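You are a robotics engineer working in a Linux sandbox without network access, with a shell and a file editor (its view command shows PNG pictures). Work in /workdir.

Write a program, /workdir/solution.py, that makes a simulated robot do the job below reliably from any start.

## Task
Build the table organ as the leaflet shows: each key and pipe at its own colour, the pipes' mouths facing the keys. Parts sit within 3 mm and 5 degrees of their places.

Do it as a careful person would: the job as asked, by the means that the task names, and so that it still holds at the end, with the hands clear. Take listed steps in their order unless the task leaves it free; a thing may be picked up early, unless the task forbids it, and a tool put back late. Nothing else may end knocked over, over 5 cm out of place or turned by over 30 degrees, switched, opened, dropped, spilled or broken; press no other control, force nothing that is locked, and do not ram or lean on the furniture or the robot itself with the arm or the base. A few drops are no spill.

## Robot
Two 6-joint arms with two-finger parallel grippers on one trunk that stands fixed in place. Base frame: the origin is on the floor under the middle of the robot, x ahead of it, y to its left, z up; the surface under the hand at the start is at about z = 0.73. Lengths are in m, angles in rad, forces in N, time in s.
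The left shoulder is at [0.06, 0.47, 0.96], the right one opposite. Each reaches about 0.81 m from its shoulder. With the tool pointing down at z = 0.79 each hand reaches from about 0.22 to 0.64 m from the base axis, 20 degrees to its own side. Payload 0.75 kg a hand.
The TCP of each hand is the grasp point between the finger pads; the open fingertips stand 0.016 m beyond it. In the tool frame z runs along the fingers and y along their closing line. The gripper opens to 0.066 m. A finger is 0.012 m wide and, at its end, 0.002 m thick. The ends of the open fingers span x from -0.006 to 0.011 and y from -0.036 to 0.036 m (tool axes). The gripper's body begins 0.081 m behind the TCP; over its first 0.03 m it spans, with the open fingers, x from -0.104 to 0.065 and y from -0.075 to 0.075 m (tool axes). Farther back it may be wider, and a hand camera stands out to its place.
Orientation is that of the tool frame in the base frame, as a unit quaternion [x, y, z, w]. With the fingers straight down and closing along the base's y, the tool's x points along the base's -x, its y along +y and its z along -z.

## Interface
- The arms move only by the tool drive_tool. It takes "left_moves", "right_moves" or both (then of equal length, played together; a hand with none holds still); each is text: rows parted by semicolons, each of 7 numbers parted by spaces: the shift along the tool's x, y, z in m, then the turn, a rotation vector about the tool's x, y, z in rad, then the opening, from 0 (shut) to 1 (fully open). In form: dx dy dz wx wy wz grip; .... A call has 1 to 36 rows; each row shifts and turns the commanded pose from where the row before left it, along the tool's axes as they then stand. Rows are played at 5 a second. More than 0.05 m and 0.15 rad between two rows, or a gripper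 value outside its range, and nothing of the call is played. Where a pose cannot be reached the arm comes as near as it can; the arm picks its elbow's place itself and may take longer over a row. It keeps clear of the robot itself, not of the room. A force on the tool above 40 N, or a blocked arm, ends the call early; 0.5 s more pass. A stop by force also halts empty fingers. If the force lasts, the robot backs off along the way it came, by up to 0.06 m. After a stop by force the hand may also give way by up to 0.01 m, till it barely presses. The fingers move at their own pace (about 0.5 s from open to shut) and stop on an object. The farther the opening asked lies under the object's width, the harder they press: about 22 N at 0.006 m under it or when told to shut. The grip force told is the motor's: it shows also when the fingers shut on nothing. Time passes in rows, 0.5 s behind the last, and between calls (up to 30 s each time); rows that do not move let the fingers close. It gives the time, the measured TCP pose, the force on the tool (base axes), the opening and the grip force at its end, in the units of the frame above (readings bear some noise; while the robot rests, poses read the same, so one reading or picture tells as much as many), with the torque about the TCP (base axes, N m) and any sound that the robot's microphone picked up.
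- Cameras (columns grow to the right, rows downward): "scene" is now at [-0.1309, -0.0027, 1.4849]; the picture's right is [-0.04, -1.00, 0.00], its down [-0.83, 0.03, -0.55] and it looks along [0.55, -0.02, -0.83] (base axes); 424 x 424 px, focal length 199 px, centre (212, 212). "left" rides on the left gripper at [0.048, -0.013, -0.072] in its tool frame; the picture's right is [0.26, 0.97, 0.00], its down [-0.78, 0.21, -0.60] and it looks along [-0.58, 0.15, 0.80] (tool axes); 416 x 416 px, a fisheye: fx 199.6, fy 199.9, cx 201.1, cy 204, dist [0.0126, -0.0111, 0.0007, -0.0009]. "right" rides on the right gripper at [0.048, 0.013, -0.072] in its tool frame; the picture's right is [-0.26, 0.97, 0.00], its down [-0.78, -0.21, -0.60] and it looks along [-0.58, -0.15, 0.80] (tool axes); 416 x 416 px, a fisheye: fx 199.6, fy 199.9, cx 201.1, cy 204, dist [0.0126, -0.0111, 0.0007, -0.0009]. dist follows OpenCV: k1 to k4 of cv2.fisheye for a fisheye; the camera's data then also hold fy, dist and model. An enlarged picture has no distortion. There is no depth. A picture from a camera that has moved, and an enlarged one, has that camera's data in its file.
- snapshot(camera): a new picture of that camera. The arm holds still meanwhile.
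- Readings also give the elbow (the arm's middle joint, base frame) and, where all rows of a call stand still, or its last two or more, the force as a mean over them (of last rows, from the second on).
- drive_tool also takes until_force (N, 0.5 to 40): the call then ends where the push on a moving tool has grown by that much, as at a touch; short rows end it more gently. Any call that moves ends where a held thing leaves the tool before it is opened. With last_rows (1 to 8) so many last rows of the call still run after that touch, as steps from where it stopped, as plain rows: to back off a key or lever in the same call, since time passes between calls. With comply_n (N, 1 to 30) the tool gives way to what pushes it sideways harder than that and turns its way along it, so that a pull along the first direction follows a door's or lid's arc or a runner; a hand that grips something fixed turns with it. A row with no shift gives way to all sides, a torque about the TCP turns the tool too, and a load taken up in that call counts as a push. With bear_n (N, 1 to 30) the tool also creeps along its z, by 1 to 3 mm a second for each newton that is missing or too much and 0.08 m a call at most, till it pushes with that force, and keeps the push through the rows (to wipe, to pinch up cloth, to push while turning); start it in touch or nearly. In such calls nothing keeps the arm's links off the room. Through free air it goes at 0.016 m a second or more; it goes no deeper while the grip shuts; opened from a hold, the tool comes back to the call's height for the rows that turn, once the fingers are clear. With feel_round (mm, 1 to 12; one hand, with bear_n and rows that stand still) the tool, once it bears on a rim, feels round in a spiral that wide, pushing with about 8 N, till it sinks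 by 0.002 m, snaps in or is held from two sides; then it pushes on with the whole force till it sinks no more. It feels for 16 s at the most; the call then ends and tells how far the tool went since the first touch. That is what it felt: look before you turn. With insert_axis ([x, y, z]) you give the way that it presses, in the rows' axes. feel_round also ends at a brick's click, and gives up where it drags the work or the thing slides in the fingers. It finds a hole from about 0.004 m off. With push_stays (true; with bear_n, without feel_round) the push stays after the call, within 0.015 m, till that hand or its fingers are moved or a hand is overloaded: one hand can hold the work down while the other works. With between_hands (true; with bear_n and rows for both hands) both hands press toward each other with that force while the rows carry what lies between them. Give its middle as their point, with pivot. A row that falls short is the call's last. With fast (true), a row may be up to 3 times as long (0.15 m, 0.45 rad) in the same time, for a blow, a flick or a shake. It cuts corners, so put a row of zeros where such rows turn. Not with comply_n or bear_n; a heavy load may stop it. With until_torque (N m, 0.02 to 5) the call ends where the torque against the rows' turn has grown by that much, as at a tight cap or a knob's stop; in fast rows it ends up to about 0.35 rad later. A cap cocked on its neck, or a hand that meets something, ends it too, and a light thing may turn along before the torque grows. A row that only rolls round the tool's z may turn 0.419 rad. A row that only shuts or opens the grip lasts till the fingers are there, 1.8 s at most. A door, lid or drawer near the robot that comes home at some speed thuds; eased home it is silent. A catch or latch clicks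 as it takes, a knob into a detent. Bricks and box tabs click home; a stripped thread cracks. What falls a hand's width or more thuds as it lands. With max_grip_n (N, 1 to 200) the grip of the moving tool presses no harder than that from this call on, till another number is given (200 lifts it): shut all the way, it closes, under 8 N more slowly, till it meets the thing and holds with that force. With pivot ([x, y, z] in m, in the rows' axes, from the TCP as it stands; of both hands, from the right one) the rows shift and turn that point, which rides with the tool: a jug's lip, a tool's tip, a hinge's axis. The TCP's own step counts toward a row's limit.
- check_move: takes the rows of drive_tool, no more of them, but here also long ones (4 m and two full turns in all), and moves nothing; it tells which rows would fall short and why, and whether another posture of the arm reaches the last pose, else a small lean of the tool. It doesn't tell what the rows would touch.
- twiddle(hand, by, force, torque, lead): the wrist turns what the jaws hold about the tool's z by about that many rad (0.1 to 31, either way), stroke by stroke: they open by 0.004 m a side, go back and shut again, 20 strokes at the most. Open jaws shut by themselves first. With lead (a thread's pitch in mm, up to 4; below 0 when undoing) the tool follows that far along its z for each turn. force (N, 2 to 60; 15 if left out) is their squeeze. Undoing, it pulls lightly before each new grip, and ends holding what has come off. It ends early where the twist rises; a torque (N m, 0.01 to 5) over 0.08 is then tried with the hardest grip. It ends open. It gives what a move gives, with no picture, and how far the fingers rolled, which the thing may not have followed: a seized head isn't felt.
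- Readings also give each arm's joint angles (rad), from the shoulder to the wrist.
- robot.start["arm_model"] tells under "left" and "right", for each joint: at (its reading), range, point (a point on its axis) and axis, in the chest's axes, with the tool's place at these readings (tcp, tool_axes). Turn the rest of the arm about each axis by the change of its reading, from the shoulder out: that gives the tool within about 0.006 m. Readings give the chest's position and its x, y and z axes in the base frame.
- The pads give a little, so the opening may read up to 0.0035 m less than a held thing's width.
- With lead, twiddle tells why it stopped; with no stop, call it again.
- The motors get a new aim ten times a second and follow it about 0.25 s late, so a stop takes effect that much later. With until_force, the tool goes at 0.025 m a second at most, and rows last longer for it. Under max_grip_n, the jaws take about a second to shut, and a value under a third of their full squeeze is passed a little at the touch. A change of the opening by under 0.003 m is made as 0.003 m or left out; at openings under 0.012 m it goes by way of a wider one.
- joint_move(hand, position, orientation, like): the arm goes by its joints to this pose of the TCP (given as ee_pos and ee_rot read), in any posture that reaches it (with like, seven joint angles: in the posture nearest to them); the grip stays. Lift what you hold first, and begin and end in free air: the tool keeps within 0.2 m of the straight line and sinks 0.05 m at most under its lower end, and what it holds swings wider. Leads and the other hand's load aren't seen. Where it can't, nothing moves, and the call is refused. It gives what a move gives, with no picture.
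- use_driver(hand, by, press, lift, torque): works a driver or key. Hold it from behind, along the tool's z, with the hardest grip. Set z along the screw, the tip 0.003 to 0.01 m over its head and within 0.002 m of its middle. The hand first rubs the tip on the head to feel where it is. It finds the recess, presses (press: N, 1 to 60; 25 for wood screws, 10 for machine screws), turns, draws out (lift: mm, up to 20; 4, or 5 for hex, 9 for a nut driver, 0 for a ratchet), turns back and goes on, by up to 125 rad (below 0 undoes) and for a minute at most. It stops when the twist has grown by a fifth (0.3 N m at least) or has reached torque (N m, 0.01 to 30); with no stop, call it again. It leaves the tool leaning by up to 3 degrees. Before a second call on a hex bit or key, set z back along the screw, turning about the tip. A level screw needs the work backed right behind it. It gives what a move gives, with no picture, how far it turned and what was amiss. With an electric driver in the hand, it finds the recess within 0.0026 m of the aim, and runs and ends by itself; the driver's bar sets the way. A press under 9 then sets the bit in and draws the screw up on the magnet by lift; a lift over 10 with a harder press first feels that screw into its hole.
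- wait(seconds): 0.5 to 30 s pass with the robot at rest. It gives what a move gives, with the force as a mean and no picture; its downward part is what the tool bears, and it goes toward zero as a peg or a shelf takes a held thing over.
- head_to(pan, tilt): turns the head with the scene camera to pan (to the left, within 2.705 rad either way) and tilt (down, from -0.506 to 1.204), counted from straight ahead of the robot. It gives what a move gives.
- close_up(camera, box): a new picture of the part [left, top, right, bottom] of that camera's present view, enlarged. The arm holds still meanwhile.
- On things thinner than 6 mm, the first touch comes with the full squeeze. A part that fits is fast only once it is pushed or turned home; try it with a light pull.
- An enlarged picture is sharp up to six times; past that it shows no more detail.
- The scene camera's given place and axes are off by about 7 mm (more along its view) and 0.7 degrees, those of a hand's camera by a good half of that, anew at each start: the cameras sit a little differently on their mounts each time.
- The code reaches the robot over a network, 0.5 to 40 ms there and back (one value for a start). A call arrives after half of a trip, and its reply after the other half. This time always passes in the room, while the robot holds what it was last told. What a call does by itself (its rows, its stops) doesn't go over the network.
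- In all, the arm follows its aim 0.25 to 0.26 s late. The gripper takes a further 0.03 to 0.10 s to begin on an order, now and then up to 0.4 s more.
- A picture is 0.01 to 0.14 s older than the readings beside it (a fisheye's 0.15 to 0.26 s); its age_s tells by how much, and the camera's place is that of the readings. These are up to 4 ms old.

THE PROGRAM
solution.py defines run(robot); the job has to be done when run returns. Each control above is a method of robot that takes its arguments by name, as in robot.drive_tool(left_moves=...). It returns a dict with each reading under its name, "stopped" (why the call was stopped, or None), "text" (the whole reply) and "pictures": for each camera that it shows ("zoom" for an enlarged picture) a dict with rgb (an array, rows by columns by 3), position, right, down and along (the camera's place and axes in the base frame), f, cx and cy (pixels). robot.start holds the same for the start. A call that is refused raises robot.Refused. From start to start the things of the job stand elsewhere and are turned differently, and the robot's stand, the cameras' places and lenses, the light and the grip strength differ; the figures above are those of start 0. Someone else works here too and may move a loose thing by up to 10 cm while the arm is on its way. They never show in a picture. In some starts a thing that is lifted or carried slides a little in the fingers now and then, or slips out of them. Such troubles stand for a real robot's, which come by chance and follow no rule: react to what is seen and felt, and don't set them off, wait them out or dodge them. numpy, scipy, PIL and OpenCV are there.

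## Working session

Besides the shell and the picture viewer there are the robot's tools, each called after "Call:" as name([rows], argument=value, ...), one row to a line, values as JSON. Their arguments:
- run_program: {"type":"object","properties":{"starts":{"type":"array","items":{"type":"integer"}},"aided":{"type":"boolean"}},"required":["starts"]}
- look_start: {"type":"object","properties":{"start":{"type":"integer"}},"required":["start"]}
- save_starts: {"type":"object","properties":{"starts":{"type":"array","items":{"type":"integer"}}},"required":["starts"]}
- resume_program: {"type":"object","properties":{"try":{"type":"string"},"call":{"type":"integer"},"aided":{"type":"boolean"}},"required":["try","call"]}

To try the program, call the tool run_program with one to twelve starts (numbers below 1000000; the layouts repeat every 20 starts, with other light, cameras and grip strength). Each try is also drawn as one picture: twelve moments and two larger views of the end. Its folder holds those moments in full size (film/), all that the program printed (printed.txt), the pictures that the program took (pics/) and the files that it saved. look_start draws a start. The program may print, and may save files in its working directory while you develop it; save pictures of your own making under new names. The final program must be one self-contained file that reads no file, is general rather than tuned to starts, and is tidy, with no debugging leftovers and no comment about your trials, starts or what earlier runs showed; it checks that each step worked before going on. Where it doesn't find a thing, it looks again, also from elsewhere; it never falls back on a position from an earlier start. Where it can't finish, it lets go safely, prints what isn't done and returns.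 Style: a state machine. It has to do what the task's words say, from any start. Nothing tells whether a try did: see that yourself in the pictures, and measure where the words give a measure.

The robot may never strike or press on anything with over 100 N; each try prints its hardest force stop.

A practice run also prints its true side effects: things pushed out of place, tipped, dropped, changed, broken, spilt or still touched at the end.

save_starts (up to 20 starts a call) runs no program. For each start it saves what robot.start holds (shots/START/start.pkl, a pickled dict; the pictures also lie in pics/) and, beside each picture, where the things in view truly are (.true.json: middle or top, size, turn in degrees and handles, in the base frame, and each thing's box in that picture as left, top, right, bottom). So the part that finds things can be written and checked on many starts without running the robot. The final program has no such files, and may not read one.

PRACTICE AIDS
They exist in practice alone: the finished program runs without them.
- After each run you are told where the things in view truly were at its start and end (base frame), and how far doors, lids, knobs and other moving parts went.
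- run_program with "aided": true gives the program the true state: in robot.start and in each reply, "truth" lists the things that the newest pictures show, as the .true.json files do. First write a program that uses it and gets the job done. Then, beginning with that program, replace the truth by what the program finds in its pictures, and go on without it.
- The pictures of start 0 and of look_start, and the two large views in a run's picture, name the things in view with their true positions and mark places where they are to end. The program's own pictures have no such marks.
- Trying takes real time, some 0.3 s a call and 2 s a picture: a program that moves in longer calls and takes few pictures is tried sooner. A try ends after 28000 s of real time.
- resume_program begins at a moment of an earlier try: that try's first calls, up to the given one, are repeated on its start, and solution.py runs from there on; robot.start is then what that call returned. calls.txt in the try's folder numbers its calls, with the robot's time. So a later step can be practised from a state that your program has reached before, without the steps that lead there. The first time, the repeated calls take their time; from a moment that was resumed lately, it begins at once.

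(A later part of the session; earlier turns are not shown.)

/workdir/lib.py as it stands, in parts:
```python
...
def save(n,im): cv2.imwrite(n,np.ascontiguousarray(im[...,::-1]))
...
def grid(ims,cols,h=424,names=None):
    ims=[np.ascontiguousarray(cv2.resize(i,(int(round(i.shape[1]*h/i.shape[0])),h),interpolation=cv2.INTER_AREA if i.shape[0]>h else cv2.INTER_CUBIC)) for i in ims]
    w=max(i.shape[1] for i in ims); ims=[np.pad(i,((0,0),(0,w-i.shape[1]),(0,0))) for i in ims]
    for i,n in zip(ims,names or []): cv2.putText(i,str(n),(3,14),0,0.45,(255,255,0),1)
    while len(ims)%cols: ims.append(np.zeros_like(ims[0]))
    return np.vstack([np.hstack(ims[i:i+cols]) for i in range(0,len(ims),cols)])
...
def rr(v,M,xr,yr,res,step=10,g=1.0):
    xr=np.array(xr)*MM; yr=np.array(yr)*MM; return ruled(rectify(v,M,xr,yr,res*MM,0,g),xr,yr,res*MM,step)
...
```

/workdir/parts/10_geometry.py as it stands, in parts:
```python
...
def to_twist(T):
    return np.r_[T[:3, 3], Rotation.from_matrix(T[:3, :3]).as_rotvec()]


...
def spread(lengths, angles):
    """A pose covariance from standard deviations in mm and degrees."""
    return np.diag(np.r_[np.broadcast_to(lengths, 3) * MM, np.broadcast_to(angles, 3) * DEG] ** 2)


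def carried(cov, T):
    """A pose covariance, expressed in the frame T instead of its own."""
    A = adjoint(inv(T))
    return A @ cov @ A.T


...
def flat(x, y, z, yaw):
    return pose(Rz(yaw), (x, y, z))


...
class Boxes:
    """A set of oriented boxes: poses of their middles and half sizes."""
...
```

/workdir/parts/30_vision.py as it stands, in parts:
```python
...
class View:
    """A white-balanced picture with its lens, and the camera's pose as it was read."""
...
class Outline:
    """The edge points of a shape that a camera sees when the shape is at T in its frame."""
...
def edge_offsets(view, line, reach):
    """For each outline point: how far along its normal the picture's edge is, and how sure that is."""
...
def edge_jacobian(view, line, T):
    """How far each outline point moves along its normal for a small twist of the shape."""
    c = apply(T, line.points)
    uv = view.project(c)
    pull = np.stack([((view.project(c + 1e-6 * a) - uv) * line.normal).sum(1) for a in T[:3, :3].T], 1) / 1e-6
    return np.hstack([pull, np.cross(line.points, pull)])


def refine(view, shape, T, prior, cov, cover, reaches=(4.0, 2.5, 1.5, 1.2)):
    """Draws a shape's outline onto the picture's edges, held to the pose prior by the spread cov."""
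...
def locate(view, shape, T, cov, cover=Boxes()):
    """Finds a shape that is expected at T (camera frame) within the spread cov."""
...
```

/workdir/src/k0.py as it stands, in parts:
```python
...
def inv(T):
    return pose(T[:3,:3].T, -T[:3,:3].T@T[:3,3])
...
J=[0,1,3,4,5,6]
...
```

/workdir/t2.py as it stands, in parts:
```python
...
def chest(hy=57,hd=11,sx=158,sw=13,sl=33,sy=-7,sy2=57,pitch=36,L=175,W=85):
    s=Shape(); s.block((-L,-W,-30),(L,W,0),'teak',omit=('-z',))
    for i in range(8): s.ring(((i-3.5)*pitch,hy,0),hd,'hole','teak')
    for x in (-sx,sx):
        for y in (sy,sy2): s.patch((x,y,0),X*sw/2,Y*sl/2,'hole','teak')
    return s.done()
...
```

```bash
cd /workdir && cat parts/20_parts.py parts/30_vision.py
```

```text
# ---------------------------------------------------------------- the parts

PIXEL_ORIGIN = 0.5
FISHEYE_RIM = 1.02
EDGE_STEP = 1.0 * MM
EDGE_NOISE = 0.6

# Colour in percent of the table's white; its range in the two colour ratios, in shade and in glare.
VIVID = (0.13, 0.18, 0.55, 0.25)
PAINTS = {
    "red": ((85, 29, 27), VIVID), "orange": ((103, 57, 24), VIVID), "yellow": ((99, 86, 26), VIVID),
    "green": ((38, 74, 34), VIVID), "teal": ((22, 66, 68), (0.2, 0.16, 0.55, 0.25)),
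    "blue": ((26, 43, 83), VIVID), "purple": ((55, 34, 75), VIVID), "pink": ((100, 62, 80), VIVID),
    "ivory": ((108, 106, 102), (0.06, 0.08, 0.25, 0.25)),
    "teak": ((66, 42, 30), (0.14, 0.18, 0.45, 0.3)),
    "pine": ((90, 76, 50), (0.09, 0.15, 0.5, 0.3)),
    "black": ((22, 22, 23), (0.1, 0.12, 1.0, 0.5)),
    "hole": ((22, 16, 12), (0.6, 0.7, 1.5, 0.6)),
}
PAINT = {name: i for i, name in enumerate(PAINTS)}
BLACK, HOLE = PAINT["black"], PAINT["hole"]
COLOURS = list(PAINTS)[:8]


class Shape:
    """A part's solid boxes and its edges, each with the two faces that meet in it. Built in mm."""

    def __init__(self):
        self.rows, self.boxes = [], Boxes()

    def edge(self, a, b, faces):
        """faces: for each side its normal, its direction away from the edge, and its paint."""
        a, b = np.array(a) * MM, np.array(b) * MM
        length = np.linalg.norm(b - a)
        for rank, s in enumerate(np.arange(1.2 * MM, length - 1.1 * MM, EDGE_STEP)):
            self.rows.append((a + (b - a) * s / length, (b - a) / length, rank, faces))

    def solid(self, lo, hi):
        self.boxes += Boxes.of((np.array(lo) * MM, np.array(hi) * MM))

    def block(self, lo, hi, paint, omit=(), **face_paints):
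        """A box with its edges; omit names faces (as "+z") whose edges don't show."""
        self.solid(lo, hi)
        ends = np.array([lo, hi], float)
        for k in range(3):
            i, j = (k + 1) % 3, (k + 2) % 3
            for si, sj in ((0, 0), (0, 1), (1, 0), (1, 1)):
                names = ["-+"[si] + "xyz"[i], "-+"[sj] + "xyz"[j]]
                if set(names) & set(omit):
                    continue
                a, b = ends.copy()
                a[i] = b[i] = ends[si, i]
                a[j] = b[j] = ends[sj, j]
                ni, nj = np.eye(3)[i] * (2 * si - 1), np.eye(3)[j] * (2 * sj - 1)
                paints = [face_paints.get(FACE_NAMES[n], paint) for n in names]
                self.edge(a, b, ((ni, -nj, paints[0]), (nj, -ni, paints[1])))

    def seam(self, a, b, normal, toward, paint, other):
        """The border between two paints on one face; paint lies toward the given direction."""
        self.edge(a, b, ((normal, toward, paint), (normal, -toward, other)))

    def patch(self, centre, u, v, paint, ground):
        """A rectangle with the half sides u and v on a face whose normal is u x v."""
        centre, u, v = np.array([centre, u, v], float)
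        normal = np.cross(u, v) / np.linalg.norm(np.cross(u, v))
        for out, side in ((u, v), (-u, v), (v, u), (-v, u)):
            self.seam(centre + out - side, centre + out + side, normal, -out / np.linalg.norm(out), paint, ground)

    def ring(self, centre, diameter, paint, ground, through=False):
        """A round hole in an upper face. What shows through an open one is unknown."""
        count = max(12, int(np.pi * diameter * MM / EDGE_STEP))
        for rank in range(count):
            out = Rz(2 * np.pi * rank / count) @ X
            inside = (-Z, -out, paint) if through else (Z, -out, paint)
            point = (np.array(centre) + out * diameter / 2) * MM
            self.rows.append((point, np.cross(Z, out), rank, ((Z, out, ground), inside)))

    def done(self):
        self.points, self.tangents, self.ranks = (np.array([r[k] for r in self.rows]) for k in range(3))
        self.normals, self.inward = (np.array([[f[k] for f in r[3]] for r in self.rows]) for k in range(2))
        self.paints = np.array([[PAINT[f[2]] for f in r[3]] for r in self.rows])
        return self


FACE_NAMES = {"-x": "left", "+x": "right", "-y": "front", "+y": "back", "-z": "under", "+z": "top"}
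# ---------------------------------------------------------------- seeing

def tone(rgb):
    """Two log colour ratios and the log brightness of white-balanced colours."""
    r, g, b = np.moveaxis(np.log(np.asarray(rgb, np.float32) + 0.03), -1, 0)
    return np.stack([r - g, b - (r + g) / 2, (r + g + b) / 3], -1)


PAINT_TONE = tone(np.array([p[0] for p in PAINTS.values()]) / 100)
PAINT_RANGE = np.array([p[1] for p in PAINTS.values()], np.float32)


def likeness(tones, paint):
    """How well tones agree with a paint (0 to 1); shade is forgiven more than glare."""
    d, width = tones - PAINT_TONE[paint], PAINT_RANGE[paint]
    bright = d[..., 2] / np.where(d[..., 2] < 0, width[..., 2], width[..., 3])
    return np.exp(-0.5 * ((d[..., 0] / width[..., 0]) ** 2 + (d[..., 1] / width[..., 1]) ** 2 + bright ** 2))


def white_of(rgb):
    """The colour of the lit table and walls in a picture, or None if too little of them shows."""
    p = rgb[::4, ::4].reshape(-1, 3).astype(float)
    top = p.max(1)
    p = p[(top - p.min(1) < 0.25 * top) & (top > 105)]
    if len(p) < 250:
        return None
    lo, hi = np.percentile(p.sum(1), [55, 90])
    return np.median(p[(p.sum(1) >= lo) & (p.sum(1) <= hi)], 0)


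class View:
    """A white-balanced picture with its lens, and the camera's pose as it was read."""

    def __init__(self, picture, usual_white=None):
        rgb = np.asarray(picture["rgb"])
        self.white = next(w for w in (white_of(rgb), usual_white, np.full(3, 200.0)) if w is not None)
        self.image = cv2.GaussianBlur((rgb / self.white).astype(np.float32), (0, 0), 0.6)
        self.tones = tone(self.image)
        self.focal = np.array([picture["f"], picture.get("fy", picture["f"])], float)
        self.centre = np.array([picture["cx"], picture["cy"]], float) - PIXEL_ORIGIN
        self.dist = picture.get("dist")
        axes = np.array([picture["right"], picture["down"], picture["along"]]).T
        self.read = pose(Rotation.from_matrix(axes).as_matrix(), picture["position"])
        self.T = self.read

    def project(self, c):
        if self.dist is None:
            return self.centre + self.focal * c[..., :2] / np.maximum(c[..., 2:], 1e-4)
        r = np.hypot(c[..., 0], c[..., 1]) + 1e-12
        t = np.minimum(np.arctan2(r, c[..., 2]), 1.7)
        t2, k = t * t, self.dist
        scale = t * (1 + t2 * (k[0] + t2 * (k[1] + t2 * (k[2] + t2 * k[3])))) / r
        return self.centre + self.focal * c[..., :2] * scale[..., None]

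    def covers(self, uv, border=4):
        h, w = self.image.shape[:2]
        ok = (uv[..., 0] > border) & (uv[..., 0] < w - border) & (uv[..., 1] > border) & (uv[..., 1] < h - border)
        if self.dist is not None:
            ok &= np.linalg.norm((uv - self.centre) / self.focal, axis=-1) < FISHEYE_RIM
        return ok

    def sample(self, layer, uv):
        """Interpolated values of a layer at pixels uv (rows by columns by 2)."""
        return cv2.remap(layer, np.ascontiguousarray(uv, np.float32), None, cv2.INTER_LINEAR,
                         borderMode=cv2.BORDER_REPLICATE)


class Outline:
    """The edge points of a shape that a camera sees when the shape is at T in its frame."""

    def __init__(self, view, shape, T, cover, spacing=3.0):
        eye = inv(T)[:3, 3] - shape.points
        eye /= np.linalg.norm(eye, axis=1, keepdims=True)
        facing = np.einsum("nsk,nk->ns", shape.normals, eye)
        c = apply(T, shape.points)
        uv = view.project(c)
        along = view.project(c + 1e-4 * shape.tangents @ T[:3, :3].T) - uv
        pixels = np.linalg.norm(along, axis=1) / 1e-4 * EDGE_STEP
        every = np.maximum(1, np.round(spacing / np.maximum(pixels, 1e-3)))
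        keep = (facing.max(1) > 0.15) & view.covers(uv) & (shape.ranks % every == 0) & (c[:, 2] > 0.01)
        keep = np.flatnonzero(keep)
        outside = shape.points[keep] + 0.4 * MM * (shape.normals[keep].sum(1) + eye[keep])
        keep = keep[~(shape.boxes.moved(T) + cover).hide(apply(T, outside))]
        main = (facing[keep, 1] > facing[keep, 0]).astype(int)
        self.index = keep
        self.points, self.uv = shape.points[keep], uv[keep]
        self.inner = shape.paints[keep, main]
        self.outer = np.where(facing[keep, 1 - main] > 0.08, shape.paints[keep, 1 - main], -1)
        self.grazing = np.abs(facing[keep, 1 - main] - 0.07) < 0.06
        normal = along[keep, ::-1] * [1, -1]
        normal /= np.linalg.norm(normal, axis=1, keepdims=True) + 1e-12
        into = view.project(c[keep] + 1e-4 * shape.inward[keep, main] @ T[:3, :3].T) - self.uv
        self.normal = normal * -np.sign((normal * into).sum(1))[:, None]

    def agreement(self, inner, outer):
        """How much the tones on the two sides (points along the last axis but one) look like the edge."""
        known = self.outer >= 0
        step = inner - outer
        size = (step ** 2).sum(-1)
        expected = PAINT_TONE[self.inner] - PAINT_TONE[self.outer]
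        right_way = ~known | (self.inner == self.outer) | ((step * expected).sum(-1) > 0)
        beyond = np.where(known, likeness(outer, self.outer), 1 - 0.7 * likeness(outer, self.inner))
        return np.sqrt(likeness(inner, self.inner) * beyond) * right_way * size / (size + 0.02)


class Fit:
    """A shape's pose in a camera's frame, with the information and support that the picture gives."""

    def __init__(self, T, info, found, seen):
        self.T, self.info, self.found, self.seen = T, info, found, seen
        self.share = found / max(seen, 1)


def search(view, shape, T, cov, cover, rng):
    """The pose within the spread cov around T whose edges agree best with the picture's colours."""
    root = np.linalg.cholesky(cov + 1e-14 * np.eye(6))
    best, scale = np.zeros((1, 6)), 1.25
    for count, reach in ((1500, 4.0), (500, 3.0), (400, 2.5), (300, 2.0), (200, 2.0)):
        line = Outline(view, shape, T @ from_twist(root @ best[0]), cover, spacing=6.0)
        if len(line.points) < 8:
            break
        trials = best[rng.integers(len(best), size=count)] + scale * rng.standard_normal((count, 6))
        trials[:len(best)] = best
        xi = trials @ root.T
        turns = T[:3, :3] @ Rotation.from_rotvec(xi[:, 3:]).as_matrix()
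        uv = view.project(line.points @ turns.transpose(0, 2, 1) + apply(T, xi[:, :3])[:, None])
        inner, outer = (view.sample(view.tones, uv + s * reach * line.normal) for s in (-1, 1))
        useful = line.inner != line.outer
        score = (line.agreement(inner, outer) * view.covers(uv, 0)) @ useful / max(useful.sum(), 1)
        best = trials[np.argsort(0.002 * (trials ** 2).sum(1) - score)[:12]]
        scale *= 0.42
    return T @ from_twist(root @ best[0])


def edge_offsets(view, line, reach):
    """For each outline point: how far along its normal the picture's edge is, and how sure that is."""
    steps = np.arange(-np.ceil(reach) - 2.5, np.ceil(reach) + 2.51, 0.5)
    uv = line.uv + steps[:, None, None] * line.normal
    side = line.normal[:, ::-1] * [1, -1]
    profile = sum(view.sample(view.image, uv + s * side) for s in (-1, 0, 1)) / 3
    tones = tone(profile)
    slope = np.linalg.norm(profile[6:-2] - profile[2:-6], axis=-1)
    before, here, after = slope[:-2], slope[1:-1], slope[2:]
    peak = (here >= before) & (here > after) & (here > 0.02)
    offset = steps[5:-5, None] + 0.25 * (before - after) / np.minimum(before - 2 * here + after, -1e-9)
    quality = line.agreement(tones[1:-9], tones[9:-1]) * peak
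    pick = (quality * np.exp(-np.minimum(offset / reach, 9) ** 2)).argmax(0)
    n = np.arange(len(pick))
    shaded = (likeness(tones[len(steps) // 2 - 4], BLACK) > 0.4) & (line.inner != BLACK) & (line.inner != HOLE)
    return offset[pick, n], quality[pick, n], shaded


def edge_jacobian(view, line, T):
    """How far each outline point moves along its normal for a small twist of the shape."""
    c = apply(T, line.points)
    uv = view.project(c)
    pull = np.stack([((view.project(c + 1e-6 * a) - uv) * line.normal).sum(1) for a in T[:3, :3].T], 1) / 1e-6
    return np.hstack([pull, np.cross(line.points, pull)])


def refine(view, shape, T, prior, cov, cover, reaches=(4.0, 2.5, 1.5, 1.2)):
    """Draws a shape's outline onto the picture's edges, held to the pose prior by the spread cov."""
    stiffness = np.linalg.inv(cov + 1e-14 * np.eye(6))
    fit = Fit(T, np.zeros((6, 6)), 0, 0)
    for reach in reaches:
        line = Outline(view, shape, T, cover)
        if len(line.points) < 8:
            break
        offset, quality, shaded = edge_offsets(view, line, reach)
        J = edge_jacobian(view, line, T)
        weight = np.clip(2 * quality - 0.2, 0, 1) * np.where(line.grazing, 0.2, 1) / EDGE_NOISE ** 2
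        offset = np.where(weight > 0, offset, 0)
        away, xi = to_twist(inv(prior) @ T), np.zeros(6)
        for width in np.geomspace(reach, max(0.3 * reach, 0.45), 5):
            w = weight / (1 + ((offset - J @ xi) / width) ** 2) ** 2
            info = J.T @ (J * w[:, None])
            xi = np.linalg.solve(info + stiffness, J.T @ (w * offset) - stiffness @ away)
        T = T @ from_twist(xi)
        counts = (line.inner != line.outer) & ~shaded
        agree = (quality > 0.2) & (np.abs(offset - J @ xi) < 1.0)
        fit = Fit(T, info, int((agree & counts).sum()), int(counts.sum()))
    return fit


def locate(view, shape, T, cov, cover=Boxes()):
    """Finds a shape that is expected at T (camera frame) within the spread cov."""
    fits = [refine(view, shape, T, T, cov, cover)]
    rng = np.random.default_rng(0)
    for _ in range(3):
        if max(f.share for f in fits) > 0.85:
            break
        fits.append(refine(view, shape, search(view, shape, T, cov, cover, rng), T, cov, cover))
    return max(fits, key=lambda f: f.found * f.share)
```

```bash
cd /workdir && cat lib.py t2.py src/k0.py src/k1.py
```

```text
import numpy as np, cv2, pickle, json, glob, time, sys
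from scipy.spatial.transform import Rotation
for _f in sorted(glob.glob('/workdir/parts/*.py')):
    if '00_' not in _f: exec(compile(open(_f).read(),_f,'exec'))
np.set_printoptions(suppress=True,linewidth=200)
J6=[0,1,3,4,5,6]
def loadpic(p):
    d=json.load(open(p[:-4]+'.json')); d['rgb']=cv2.imread(p)[...,::-1].copy(); return d
def save(n,im): cv2.imwrite(n,np.ascontiguousarray(im[...,::-1]))
def rgb8(v,g=1.0): return (255*np.clip(v.image*0.8,0,1)**g).astype(np.uint8)
def grid(ims,cols,h=424,names=None):
    ims=[np.ascontiguousarray(cv2.resize(i,(int(round(i.shape[1]*h/i.shape[0])),h),interpolation=cv2.INTER_AREA if i.shape[0]>h else cv2.INTER_CUBIC)) for i in ims]
    w=max(i.shape[1] for i in ims); ims=[np.pad(i,((0,0),(0,w-i.shape[1]),(0,0))) for i in ims]
    for i,n in zip(ims,names or []): cv2.putText(i,str(n),(3,14),0,0.45,(255,255,0),1)
    while len(ims)%cols: ims.append(np.zeros_like(ims[0]))
    return np.vstack([np.hstack(ims[i:i+cols]) for i in range(0,len(ims),cols)])
def rectify(v,M,xr,yr,res,z=0,g=1.0):
    Xg,Yg=np.meshgrid(np.arange(xr[0],xr[1],res),np.arange(yr[1],yr[0],-res))
    uv=v.project(apply(M,np.stack([Xg,Yg,np.full_like(Xg,z)],-1))).astype(np.float32)
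    return cv2.remap(rgb8(v,g),uv[...,0],uv[...,1],cv2.INTER_CUBIC)
def ruled(im,xr,yr,res,step=10):
    im=np.ascontiguousarray(im); o=im.copy()
    for x in range(int(np.ceil(xr[0]*1e3/step))*step,int(xr[1]*1e3),step):
        u=int(round((x/1e3-xr[0])/res)); cv2.line(o,(u,0),(u,im.shape[0]),(0,255,255))
        if x%(2*step)==0: cv2.putText(im,str(x),(u-10,12),0,0.38,(0,0,255)); cv2.putText(o,str(x),(u-10,12),0,0.38,(0,0,255))
    for y in range(int(np.ceil(yr[0]*1e3/step))*step,int(yr[1]*1e3),step):
        u=int(round((yr[1]-y/1e3)/res)); cv2.line(o,(0,u),(im.shape[1],u),(0,255,255))
        if y%(2*step)==0: cv2.putText(im,str(y),(2,u+3),0,0.38,(0,0,255)); cv2.putText(o,str(y),(2,u+3),0,0.38,(0,0,255))
    return (im*0.8+o*0.2).astype(np.uint8)
def rr(v,M,xr,yr,res,step=10,g=1.0):
    xr=np.array(xr)*MM; yr=np.array(yr)*MM; return ruled(rectify(v,M,xr,yr,res*MM,0,g),xr,yr,res*MM,step)
def readT(r,h): return pose(Rotation.from_quat(r[h+'_ee_rot']).as_matrix(),r[h+'_ee_pos'])
def overlay(v,items,s=2,im=None):
    if im is None: im=cv2.resize(rgb8(v,0.8),None,fx=s,fy=s,interpolation=cv2.INTER_CUBIC)
    for it in items:
        shape,T=it[:2]; cover=it[2] if len(it)>2 else Boxes()
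        line=Outline(v,shape,T,cover)
        if len(line.points)<2: continue
        off,q,sh=edge_offsets(v,line,1.2)
        for u,o,qq,h in zip(line.uv,off,q,sh):
            col=(0,255,0) if (qq>0.2 and abs(o)<1) else (0,128,255) if h else (255,0,255)
            cv2.circle(im,tuple(np.round(((u+0.5)*s-0.5)*4).astype(int)),4,col,-1,cv2.LINE_AA,2)
    return im
def truthposes(t): return {x['name']:flat(*x['centre'],x['yaw']*DEG) for x in t}
exec(open('lib.py').read())
def chest(hy=57,hd=11,sx=158,sw=13,sl=33,sy=-7,sy2=57,pitch=36,L=175,W=85):
    s=Shape(); s.block((-L,-W,-30),(L,W,0),'teak',omit=('-z',))
    for i in range(8): s.ring(((i-3.5)*pitch,hy,0),hd,'hole','teak')
    for x in (-sx,sx):
        for y in (sy,sy2): s.patch((x,y,0),X*sw/2,Y*sl/2,'hole','teak')
    return s.done()
if __name__=='__main__':
  S=chest(); log=pickle.load(open('runs/007_start2/log.pkl','rb')); C=flat(0.482,0.022,0.80,-92*DEG)
  ims=[];out=[]
  for tag,r,p in log:
    if tag not in('left','right','head chest'): continue
    v=View(p); T=inv(v.read)@C; t=time.time()
    f=locate(v,S,T,carried(spread(8,3.0 if r else 0.7),T)); cam=C@inv(f.T); e=to_twist(inv(v.read)@cam)
    print(tag,f.found,f.seen,'%.2f'%f.share,((cam[:3,3]-v.read[:3,3])*1e3).round(1),(v.read[:3,:3]@e[3:]/DEG).round(2),'%.2fs'%(time.time()-t))
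    out.append((tag,r,p,f.T,f.share,f.info))
    ims.append(overlay(v,[(S,f.T)]))
  pickle.dump(out,open('tmp/fits7.pkl','wb'))
  save('tmp/a.png',grid([ims[i] for i in (0,1,2,3,17,25)],3,500))
import numpy as np, pickle, time
from scipy.spatial.transform import Rotation as Rot
def pose(R, p):
    T=np.eye(4); T[:3,:3]=R; T[:3,3]=p; return T
def inv(T):
    return pose(T[:3,:3].T, -T[:3,:3].T@T[:3,3])
def rotv(v): return Rot.from_rotvec(v).as_matrix()
def logr(R): return Rot.from_matrix(R).as_rotvec()
def Rx(a): c,s=np.cos(a),np.sin(a); return np.array([[1,0,0],[0,c,-s],[0,s,c]])
def Ry(a): c,s=np.cos(a),np.sin(a); return np.array([[c,0,s],[0,1,0],[-s,0,c]])
def Rz(a): c,s=np.cos(a),np.sin(a); return np.array([[c,-s,0],[s,c,0],[0,0,1]])
J=[0,1,3,4,5,6]
class Kin:
    def __init__(s,m):
        s.at=np.array(m['at'])[J]; s.pt=np.array(m['point'])[J]+[0,0,0.96]; s.ax=np.array(m['axis'])[J]
        s.ax/=np.linalg.norm(s.ax,axis=1)[:,None]
        s.T0=pose(Rot.from_matrix(np.array(m['tool_axes']).T).as_matrix(), np.array(m['tcp'])+[0,0,0.96])
    def fk(s,q,jac=False):
        T=np.eye(4); A=[];P=[]
        for i in range(6):
            A.append(T[:3,:3]@s.ax[i]); P.append(T[:3,:3]@s.pt[i]+T[:3,3])
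            R=rotv(s.ax[i]*(q[i]-s.at[i])); T=T@pose(R,s.pt[i]-R@s.pt[i])
        T=T@s.T0
        if jac:
            A=np.array(A);P=np.array(P)
            return T,np.vstack([np.cross(A,T[:3,3]-P).T,A.T]),A,P
        return T
    def ik(s,T,q):
        q=np.array(q,float)
        for i in range(60):
            F,Jm,_,_=s.fk(q,True)
            e=np.r_[T[:3,3]-F[:3,3],logr(T[:3,:3]@F[:3,:3].T)]
            if np.abs(e).max()<1e-7: break
            d=np.linalg.solve(Jm.T@Jm+1e-7*np.eye(6),Jm.T@e); q+=d*min(1,0.3/np.abs(d).max())
        return q
def fmt(L): return '; '.join(' '.join('%.6f'%v for v in r) for r in L)
class Arm:
    def __init__(s,robot,h):
        s.robot=robot; s.h=h; s.k=Kin(robot.start['arm_model'][h]); s.r=robot.start; s.g=1.0; s.cmd=None
    @property
    def q(s): return np.array(s.r[s.h+'_joint angles'])[J]
    @property
    def T(s): return pose(Rot.from_quat(s.r[s.h+'_ee_rot']).as_matrix(),s.r[s.h+'_ee_pos'])
    def jump(s,T,like=None):
        kw={} if like is None else dict(like=[float(v) for v in np.insert(like,2,0)])
        s.r=s.robot.joint_move(hand=s.h,position=T[:3,3].tolist(),orientation=Rot.from_matrix(T[:3,:3]).as_quat().tolist(),**kw); s.cmd=T.copy()
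    def play(s,Ts,**kw):
        L=[]
        for T in Ts:
            D=inv(s.cmd)@T; n=int(max(1,np.ceil(np.linalg.norm(D[:3,3])/0.04),np.ceil(np.linalg.norm(logr(D[:3,:3]))/0.13)))
            A=s.cmd.copy()
            for i in range(1,n+1):
                N=A@pose(rotv(logr(D[:3,:3])*i/n),D[:3,3]*i/n); d=inv(s.cmd)@N
                L.append([*d[:3,3],*logr(d[:3,:3]),s.g]); s.cmd=N
        for i in range(0,len(L),36):
            s.r=s.robot.drive_tool(**{s.h+'_moves':fmt(L[i:i+36])},**kw)
            if s.r['stopped']: print('STOP',s.r['stopped'])
        return s.r
DOWN=np.diag([-1.,1,-1])
SIDE={'left':-1.0,'right':1.0}
def fk(h,q,L3=0.2):
    s=SIDE[h]; A=Rz(s*q[0]); B=A@Ry(q[1]+q[2])
    R=B@Rz(s*q[3])@Ry(q[4])@Rz(s*q[5])
    p=np.array([0.06,-0.47*s,0.96])+A@Ry(q[1])@[0.06,0,0.3]+B[:,2]*0.3+R[:,2]*L3
    return pose(R,p)
LO=np.array([-3.05,-1.81,0.25,-3.05,-1.83,-3.05]); HI=np.array([3.05,1.22,3.1,3.05,2.199,3.05])
def ik(h,T):
    s=SIDE[h]; w=T[:3,3]-0.2*T[:3,2]-[0.06,-0.47*s,0.96]
    hd=np.arctan2(w[1],w[0]); r=np.hypot(w[0],w[1]); D=np.hypot(r,w[2]); L1=np.hypot(.06,.3); L2=.3
    if D>0.605: return []
    ph=np.arctan2(r,w[2]); al=np.arccos((L1**2+D**2-L2**2)/(2*L1*D)); be=np.arccos((L2**2+D**2-L1**2)/(2*L2*D))
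    q2=ph-al-np.arctan2(.06,.3); q4=ph+be-q2
    M=(Rz(hd)@Ry(q2+q4)).T@T[:3,:3]; b=np.arccos(np.clip(M[2,2],-1,1)); out=[]
    for g in (1,-1):
        a=np.arctan2(g*M[1,2],g*M[0,2]); c=np.arctan2(g*M[2,1],-g*M[2,0])
        q=np.array([s*hd,q2,q4,s*a,g*b,s*c])
        if (q>LO).all() and (q<HI).all(): out.append(q)
    return out
def go(a,T):
    S=ik(a.h,T)
    if not S: print('no ik',a.h,T[:3,3]); return False
    q=min(S,key=lambda q:np.abs(q-a.q).sum())
    try: a.jump(T,q)
    except a.robot.Refused as e: print('refused',e); return False
    return True
def zoom_at(robot,cam,P,half,pic):
    d=np.array(P)-pic['position']; c=np.array([d@pic['right'],d@pic['down'],d@pic['along']])
    if 'dist' in pic:
        r=np.hypot(c[0],c[1]); th=np.arctan2(r,c[2]); u=pic['cx']+pic['f']*th*c[0]/r; v=pic['cy']+pic['f']*th*c[1]/r
    else: u=pic['cx']+pic['f']*c[0]/c[2]; v=pic['cy']+pic['f']*c[1]/c[2]
    return robot.close_up(camera=cam,box=[int(u-half),int(v-half),int(u-half)+int(2*half),int(v-half)+int(2*half)])['pictures']['zoom']
def truth(r):
    return {t['name']:pose(Rz(np.radians(t['yaw'])),t['centre']) for t in r['truth']}
def goq(a,q):
    q0=a.q; n=int(np.ceil(np.abs((q-q0)*[1,1,1,.7,.8,.4]).max()/0.8))
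    for i in range(1,n+1):
        qi=q0+(q-q0)*i/n
        try: a.jump(fk(a.h,qi),qi)
        except a.robot.Refused as e: print('refused',e,qi.round(2)); return False
    return True
def go(a,T):
    S=ik(a.h,T)
    if not S: print('no ik',a.h,T[:3,3]); return False
    return goq(a,min(S,key=lambda q:np.abs(q-a.q).sum()))
def grip(a,g): a.g=g; a.play([a.cmd]*4)
def lean(h,p,t):
    hd=np.arctan2(p[1]+0.47*SIDE[h],p[0]-0.06); return pose(Rz(hd)@Ry(-t)@DOWN,p)
```

View /workdir/start0/pics/000_scene.png

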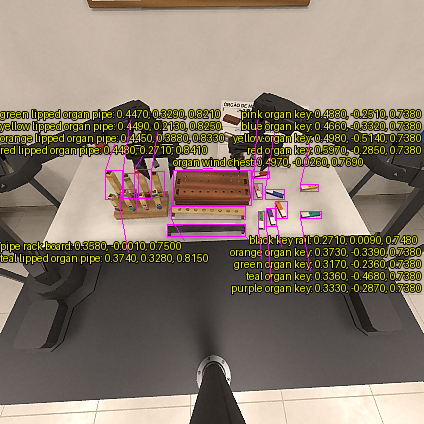

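```bash
cd /workdir && ls runs/009_start2 runs/009_start2/film pics start0 start0/pics shots/2 && cat runs/009_start2/printed.txt | head -60 && cat solution.py | tail -80
```

```text
pics:

runs/009_start2:
calls.txt
film
film.png
log.pkl
pics
printed.txt
solution.py

runs/009_start2/film:
00_0s.png
01_11s.png
02_17s.png
03_28s.png
04_40s.png
05_41s.png
06_54s.png
07_59s.png
08_71s.png
09_84s.png
10_89s.png
11_89s.png

shots/2:
pics
start.pkl

start0:
pics

start0/pics:
000_left.json
000_left.png
000_right.json
000_right.png
000_scene.json
000_scene.png
0.0254
0.0314
    try: a.jump(T,q)
    except a.robot.Refused as e: print('refused',e); return False
    return True
def zoom_at(robot,cam,P,half,pic):
    d=np.array(P)-pic['position']; c=np.array([d@pic['right'],d@pic['down'],d@pic['along']])
    if 'dist' in pic:
        r=np.hypot(c[0],c[1]); th=np.arctan2(r,c[2]); u=pic['cx']+pic['f']*th*c[0]/r; v=pic['cy']+pic['f']*th*c[1]/r
    else: u=pic['cx']+pic['f']*c[0]/c[2]; v=pic['cy']+pic['f']*c[1]/c[2]
    return robot.close_up(camera=cam,box=[int(u-half),int(v-half),int(u-half)+int(2*half),int(v-half)+int(2*half)])['pictures']['zoom']
def truth(r):
    return {t['name']:pose(Rz(np.radians(t['yaw'])),t['centre']) for t in r['truth']}
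def goq(a,q):
    q0=a.q; n=int(np.ceil(np.abs((q-q0)*[1,1,1,.7,.8,.4]).max()/0.8))
    for i in range(1,n+1):
        qi=q0+(q-q0)*i/n
        try: a.jump(fk(a.h,qi),qi)
        except a.robot.Refused as e: print('refused',e,qi.round(2)); return False
    return True
def go(a,T):
    S=ik(a.h,T)
    if not S: print('no ik',a.h,T[:3,3]); return False
    return goq(a,min(S,key=lambda q:np.abs(q-a.q).sum()))
def grip(a,g): a.g=g; a.play([a.cmd]*4)
def lean(h,p,t):
    hd=np.arctan2(p[1]+0.47*SIDE[h],p[0]-0.06); return pose(Rz(hd)@Ry(-t)@DOWN,p)
def run(robot):
    log=[]
    L=Arm(robot,'left'); R=Arm(robot,'right'); W=truth(robot.start)
    def park(a): go(a,pose(DOWN,[0.25,-0.62*SIDE[a.h],1.12]))
    def snap(a,tag):
        p=robot.snapshot(camera=a.h)['pictures'][a.h]; log.append((tag,a.h,a.r,p)); return p
    def zs(a,tag,P,half):
        p=snap(a,tag); log.append((tag+' zoom',a.h,a.r,zoom_at(robot,a.h,P,half,p)))
    def up(T,d): N=T.copy(); N[2,3]+=d; return N
    for a in (L,R):
        T=a.T; T[2,3]=1.07; go(a,T); park(a)
    # fingers at several openings
    for a in (R,L):
        go(a,pose(DOWN,[0.55,-0.62*SIDE[a.h],0.84]) if a is R else pose(DOWN,[0.45,0.66,0.86]))
        for g in (1,0.66,0.33,0.0):
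            grip(a,g); a.play([a.cmd]*2); snap(a,'finger%.2f'%g)
        grip(a,1); park(a)
    robot.head_to(pan=0,tilt=0.5); sc=robot.snapshot(camera='scene')['pictures']['scene']
    half=sc['f']/199*35
    P=sc['position']+0.55*sc['along']+[0,-0.1,0]
    v=(P-sc['position']); v/=np.linalg.norm(v); zt=np.cross([0,0,1],v); zt/=np.linalg.norm(zt)
    def showpose(Rt,p): return pose(Rt,p)
    for ang in (0,np.pi/2):
        Rt=np.array([np.cross(v,zt),v,zt]).T@Rz(ang)
        if go(R,pose(Rt,P+0.1*zt)):
            log.append(('sil','right',R.r,zoom_at(robot,'scene',P+0.01*zt,half*1.4,sc)))
    park(R)
    # red pipe
    Pp=W['red lipped organ pipe']; T=pose(Pp[:3,:3]@Rz(np.pi/2)@Ry(-0.5)@DOWN,[Pp[0,3],Pp[1,3],0.937])
    go(L,up(T,0.09)); snap(L,'pipe above'); L.play([up(T,0.04)]*2); snap(L,'pipe above');  L.play([T,T]); snap(L,'pipe at'); grip(L,0); snap(L,'pipe grip'); print(L.r['left_gripper_width'])
    L.play([up(T,0.01*i) for i in range(1,12)]); snap(L,'pipe lifted')
    Rt=Ry(-1.0)@Rz(-np.pi/2)@Ry(-0.5)@DOWN
    for Rt in (Rz(-1.3)@Ry(-0.9)@DOWN,):
        go(L,pose(Rt,[0.33,0.05,1.22])); log.append(('pipe show','left',L.r,zoom_at(robot,'scene',[0.33,0.03,1.13],half*1.3,sc)))
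        ft=L.T[:3,3]+L.T[:3,:3]@(Ry(-0.5)@DOWN).T@[0,0,-0.17]
        log.append(('pipe foot','left',L.r,zoom_at(robot,'scene',ft,half*0.6,sc)))
    # chest details, rail foot
    C=W['organ wind chest']
    def cp(x,y,z): return (C@[x,y,z+0.031,1])[:3]
    go(R,lean('right',cp(0.12,-0.06,0.12),0.3))
    go(R,pose(Rz(0.2)@Ry(-0.3)@DOWN,cp(0.135,-0.0,0.045))); zs(R,'slot',cp(0.14,-0.015,0),80)
    go(R,pose(Rz(0.2)@Ry(-0.1)@DOWN,cp(0.15,0.06,0.05))); zs(R,'slot',cp(0.145,0.057,0),70)
    go(R,lean('right',cp(0.12,-0.06,0.12),0.3))
    K=W['green organ key']; go(R,pose(K[:3,:3]@Rz(np.pi/2)@DOWN,K[:3,3]+[0,0,0.1])); go(R,pose(K[:3,:3]@Rz(np.pi/2)@DOWN,K[:3,3]+[0,0,0.04])); zs(R,'key',K[:3,3],100)
    go(R,pose(K[:3,:3]@Rz(np.pi/2)@DOWN,K[:3,3]+[0,0,0.1]))
    B=W['black key rail']; T=pose(B[:3,:3]@Rz(np.pi)@Ry(-0.0)@DOWN,B[:3,3]+[0,0,0.022])
    go(R,up(T,0.1)); snap(R,'rail above'); R.play([up(T,0.04)]*2); snap(R,'rail above'); R.play([T,T]); snap(R,'rail at'); grip(R,0); print(R.r['right_gripper_width']); snap(R,'rail grip')
    R.play([up(T,0.01*i) for i in range(1,14)]); snap(R,'rail lifted')
    go(L,pose(Rz(-0.3)@Ry(-0.9)@DOWN,[0.4,0.42,1.22]))
    T2=pose(Ry(-0.5)@T[:3,:3],[0.2,-0.1,1.12])
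    if go(R,T2):
        robot.head_to(pan=0,tilt=0.8); sc=robot.snapshot(camera='scene')['pictures']['scene']
        for e in (1,-1):
            log.append(('rail foot','right',R.r,zoom_at(robot,'scene',(R.T@[e*0.155,0,0.015,1])[:3],half*0.6,sc)))
    pickle.dump((log,robot.start['truth'],L.r['truth']),open('log.pkl','wb'))
```

```bash
cd /workdir && cat > t3.py <<'E'
exec(open('lib.py').read())
log,t0,t1=pickle.load(open('runs/009_start2/log.pkl','rb'))
for i,(tag,cam,r,p) in enumerate(log): print(i,tag,cam,p['rgb'].shape,round(p['f']))
save('tmp/a.png',grid([log[i][3]['rgb'] for i in (17,18,20,21,22,16,15,28,29)],3,480,names=[str(i) for i in (17,18,20,21,22,16,15,28,29)]))
for t in t0: print(t)
E
python t3.py
```

```text
0 finger1.00 right (416, 416, 3) 200
1 finger0.66 right (416, 416, 3) 200
2 finger0.33 right (416, 416, 3) 200
3 finger0.00 right (416, 416, 3) 200
4 finger1.00 left (416, 416, 3) 200
5 finger0.66 left (416, 416, 3) 200
6 finger0.33 left (416, 416, 3) 200
7 finger0.00 left (416, 416, 3) 200
8 sil right (424, 424, 3) 867
9 sil right (424, 424, 3) 867
10 pipe above left (416, 416, 3) 200
11 pipe above left (416, 416, 3) 200
12 pipe at left (416, 416, 3) 200
13 pipe grip left (416, 416, 3) 200
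14 pipe lifted left (416, 416, 3) 200
15 pipe show left (424, 424, 3) 934
16 pipe foot left (424, 424, 3) 2024
17 slot right (416, 416, 3) 200
18 slot zoom right (416, 416, 3) 389
19 slot right (416, 416, 3) 200
20 slot zoom right (416, 416, 3) 493
21 key right (416, 416, 3) 200
22 key zoom right (416, 416, 3) 308
23 rail above right (416, 416, 3) 200
24 rail above right (416, 416, 3) 200
25 rail at right (416, 416, 3) 200
26 rail grip right (416, 416, 3) 200
27 rail lifted right (416, 416, 3) 200
28 rail foot right (424, 424, 3) 2024
29 rail foot right (424, 424, 3) 2024
{'name': 'organ wind chest', 'centre': [0.482, 0.022, 0.769], 'size': [0.35, 0.17, 0.078], 'yaw': -92.0, 'tilt': 0, 'foot_top_z': [0.73, 0.808]}
{'name': 'black key rail', 'centre': [0.259, 0.022, 0.748], 'size': [0.328, 0.032, 0.037], 'yaw': -91.0, 'tilt': 0, 'foot_top_z': [0.73, 0.767]}
{'name': 'pipe rack board', 'centre': [0.342, 0.027, 0.75], 'size': [0.328, 0.032, 0.04], 'yaw': -85.0, 'tilt': 0, 'foot_top_z': [0.73, 0.77]}
{'name': 'red organ key', 'centre': [0.532, -0.27, 0.738], 'size': [0.02, 0.088, 0.016], 'yaw': -80.0, 'tilt': 0, 'foot_top_z': [0.73, 0.746]}
{'name': 'orange organ key', 'centre': [0.461, -0.406, 0.738], 'size': [0.02, 0.088, 0.016], 'yaw': -96.0, 'tilt': 0, 'foot_top_z': [0.73, 0.746]}
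{'name': 'yellow organ key', 'centre': [0.514, -0.485, 0.738], 'size': [0.02, 0.088, 0.016], 'yaw': -178.0, 'tilt': 0, 'foot_top_z': [0.73, 0.746]}
{'name': 'green organ key', 'centre': [0.362, -0.231, 0.738], 'size': [0.02, 0.088, 0.016], 'yaw': -106.0, 'tilt': 0, 'foot_top_z': [0.73, 0.746]}
{'name': 'teal organ key', 'centre': [0.278, -0.462, 0.738], 'size': [0.02, 0.088, 0.016], 'yaw': 36.0, 'tilt': 0, 'foot_top_z': [0.73, 0.746]}
{'name': 'blue organ key', 'centre': [0.505, -0.341, 0.738], 'size': [0.02, 0.088, 0.016], 'yaw': -114.0, 'tilt': 0, 'foot_top_z': [0.73, 0.746]}
{'name': 'purple organ key', 'centre': [0.378, -0.33, 0.738], 'size': [0.02, 0.088, 0.016], 'yaw': -81.0, 'tilt': 0, 'foot_top_z': [0.73, 0.746]}
{'name': 'pink organ key', 'centre': [0.477, -0.203, 0.738], 'size': [0.02, 0.088, 0.016], 'yaw': -100.0, 'tilt': 0, 'foot_top_z': [0.73, 0.746]}
{'name': 'red lipped organ pipe', 'centre': [0.55, 0.339, 0.841], 'size': [0.026, 0.029, 0.21], 'yaw': -65.0, 'tilt': 0, 'foot_top_z': [0.736, 0.946]}
{'name': 'orange lipped organ pipe', 'centre': [0.515, 0.451, 0.833], 'size': [0.025, 0.028, 0.193], 'yaw': -87.0, 'tilt': 0, 'foot_top_z': [0.736, 0.929]}
{'name': 'yellow lipped organ pipe', 'centre': [0.567, 0.284, 0.825], 'size': [0.024, 0.027, 0.178], 'yaw': -68.0, 'tilt': 0, 'foot_top_z': [0.736, 0.914]}
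{'name': 'green lipped organ pipe', 'centre': [0.532, 0.394, 0.821], 'size': [0.024, 0.027, 0.171], 'yaw': -53.0, 'tilt': 0, 'foot_top_z': [0.736, 0.907]}
{'name': 'teal lipped organ pipe', 'centre': [0.463, 0.374, 0.815], 'size': [0.023, 0.026, 0.158], 'yaw': -79.0, 'tilt': 0, 'foot_top_z': [0.736, 0.894]}
```

View /workdir/tmp/a.png

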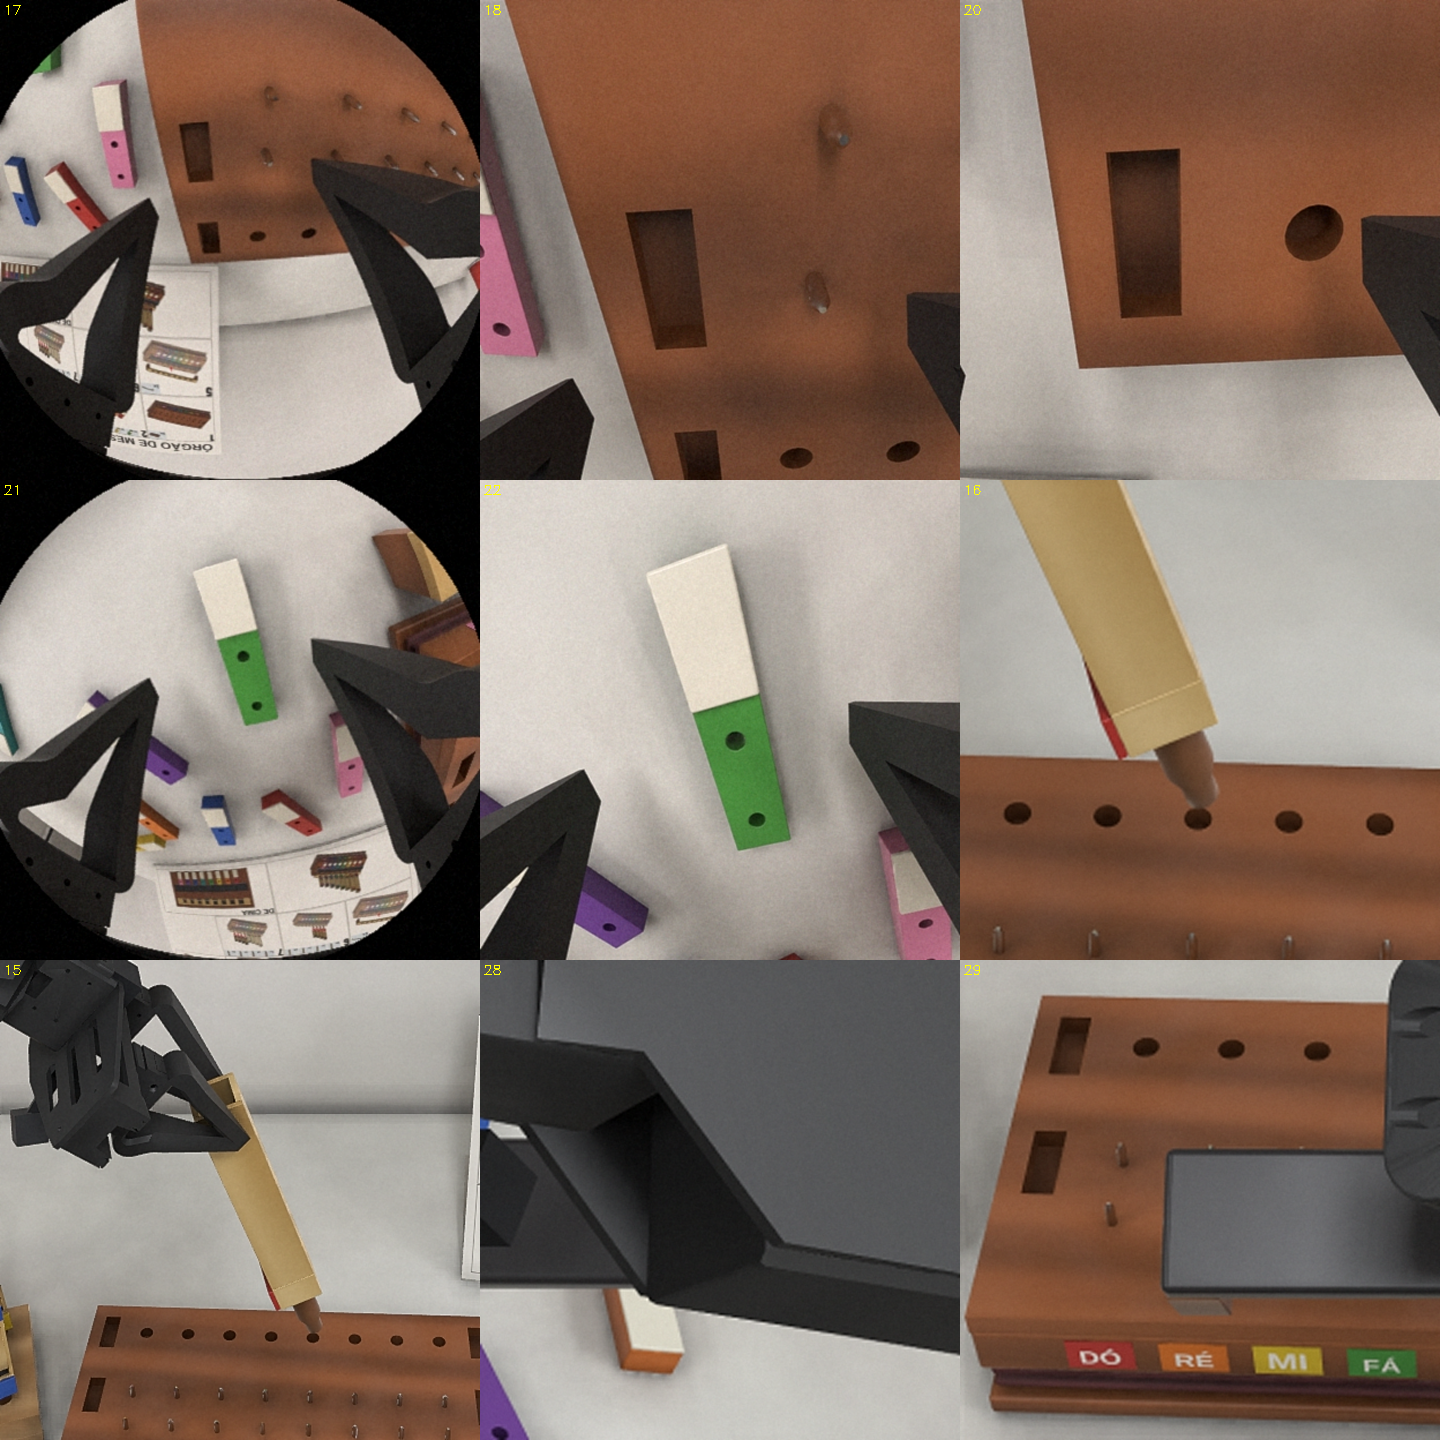

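```bash
cd /workdir && cat >> lib.py <<'E'
def ba(make,params,views,free=None,iters=5,reach=1.5,prior=3.0,verbose=True):
    """views: list of [view,T,cover,(T0,cov)]; make(**params)->Shape"""
    params=dict(params); free=free or list(params)
    for it in range(iters):
        S=make(**params); dS=[]
        for k in free:
            for e in (1e-4,-1e-4):
                S2=make(**{**params,k:params[k]+e})
                if len(S2.points)==len(S.points): break
            dS.append((S2.points-S.points)/e)
        H=np.eye(len(free))/prior**2; g=np.zeros(len(free)); res=[]
        for V in views:
            v,T,cover=V[:3]; T0,cov=V[3] if len(V)>3 else (T,spread(20,10))
            V[1]=T=refine(v,S,T,T0,cov,cover,reaches=(2.5,reach) if it==0 else (reach,)).T
            line=Outline(v,S,T,cover)
            if len(line.points)<8: continue
            off,q,_=edge_offsets(v,line,reach); J=edge_jacobian(v,line,T)
            w=np.clip(2*q-0.2,0,1)*np.where(line.grazing,0.2,1); off=np.where(w>0,off,0); w=w/(1+(off/0.7)**2)**2/0.36
            P=np.stack([(J[:,:3]*d[line.index]).sum(1) for d in dS],1)
            st=np.linalg.inv(cov); A=np.linalg.inv(J.T@(J*w[:,None])+st); B=J.T@(P*w[:,None])
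            H+=P.T@(P*w[:,None])-B.T@A@B; g+=P.T@(w*off)-B.T@A@(J.T@(w*off)-st@to_twist(inv(T0)@T)); res+=list(off[w>0.5])
        d=np.linalg.solve(H,g)
        for k,x in zip(free,d): params[k]+=x
    sd=np.sqrt(np.diag(np.linalg.inv(H)))
    if verbose: print(' '.join('%s=%.2f(%.2f)'%(k,params[k],s) for k,s in zip(free,sd)),'rms %.3f n %d'%(np.std(res),len(res)))
    return params
E
cat > t3.py <<'E'
exec(open('t2.py').read().split("if __name__")[0])
F=pickle.load(open('tmp/fits7.pkl','rb'))
P=dict(hy=57,hd=11,sx=158,sw=13,sl=33,sy=-7,sy2=57,pitch=36,L=175,W=85)
for org in (0.5,0.0):
  PIXEL_ORIGIN=org
  for sel in ('left','right'):
    V=[[View(p),T,Boxes()] for tag,r,p,T,sh,info in F if tag==sel]
    ba(chest,P,V,[k for k in P if k!='pitch'],iters=4)
PIXEL_ORIGIN=0.5
log,t0,t1=pickle.load(open('runs/009_start2/log.pkl','rb')); C=flat(0.482,0.022,0.80,-92*DEG); V=[]
for i in (17,18,19,20,16,29,15):
    v=View(log[i][3],np.array([190,185,180.])); T=inv(v.read)@C
    if i in (18,20): T=V[-1][1]
    f=locate(v,chest(),T,carried(spread(8,3.0 if i in(17,19) else 0.7),T)); print(i,f.found,f.seen); V.append([v,f.T,Boxes()])
P2=ba(chest,P,V,[k for k in P if k!='pitch'],iters=4)
pickle.dump(V[0][1],open('tmp/x.pkl','wb'))
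save('tmp/a.png',grid([rr(V[1][0],V[1][1],(105,185),(-60,20),0.11,5,0.7),rr(V[4][0],V[4][1],(-60,60),(-30,90),0.165,10,0.7)],2,720))
E
python t3.py
```

```text
hy=56.12(0.06) hd=9.82(0.05) sx=157.95(0.09) sw=12.32(0.06) sl=32.41(0.10) sy=-7.93(0.07) sy2=56.07(0.10) L=174.80(0.10) W=84.82(0.06) rms 0.210 n 5645
hy=56.11(0.06) hd=10.27(0.05) sx=157.92(0.08) sw=12.69(0.05) sl=32.66(0.09) sy=-7.86(0.07) sy2=56.08(0.09) L=174.76(0.09) W=84.93(0.06) rms 0.184 n 5650
hy=56.13(0.06) hd=9.82(0.05) sx=157.94(0.09) sw=12.31(0.06) sl=32.40(0.10) sy=-7.93(0.07) sy2=56.08(0.10) L=174.77(0.10) W=84.83(0.06) rms 0.211 n 5652
hy=56.11(0.06) hd=10.26(0.05) sx=157.94(0.08) sw=12.69(0.05) sl=32.64(0.09) sy=-7.86(0.07) sy2=56.06(0.09) L=174.79(0.09) W=84.92(0.06) rms 0.182 n 5624
17 208 213
18 275 275
19 212 231
20 242 254
16 300 324
29 326 424
15 309 315
hy=56.04(0.12) hd=10.88(0.04) sx=157.98(0.08) sw=12.90(0.03) sl=32.85(0.08) sy=-7.99(0.07) sy2=55.99(0.12) L=174.91(0.10) W=84.93(0.17) rms 0.199 n 2115
```

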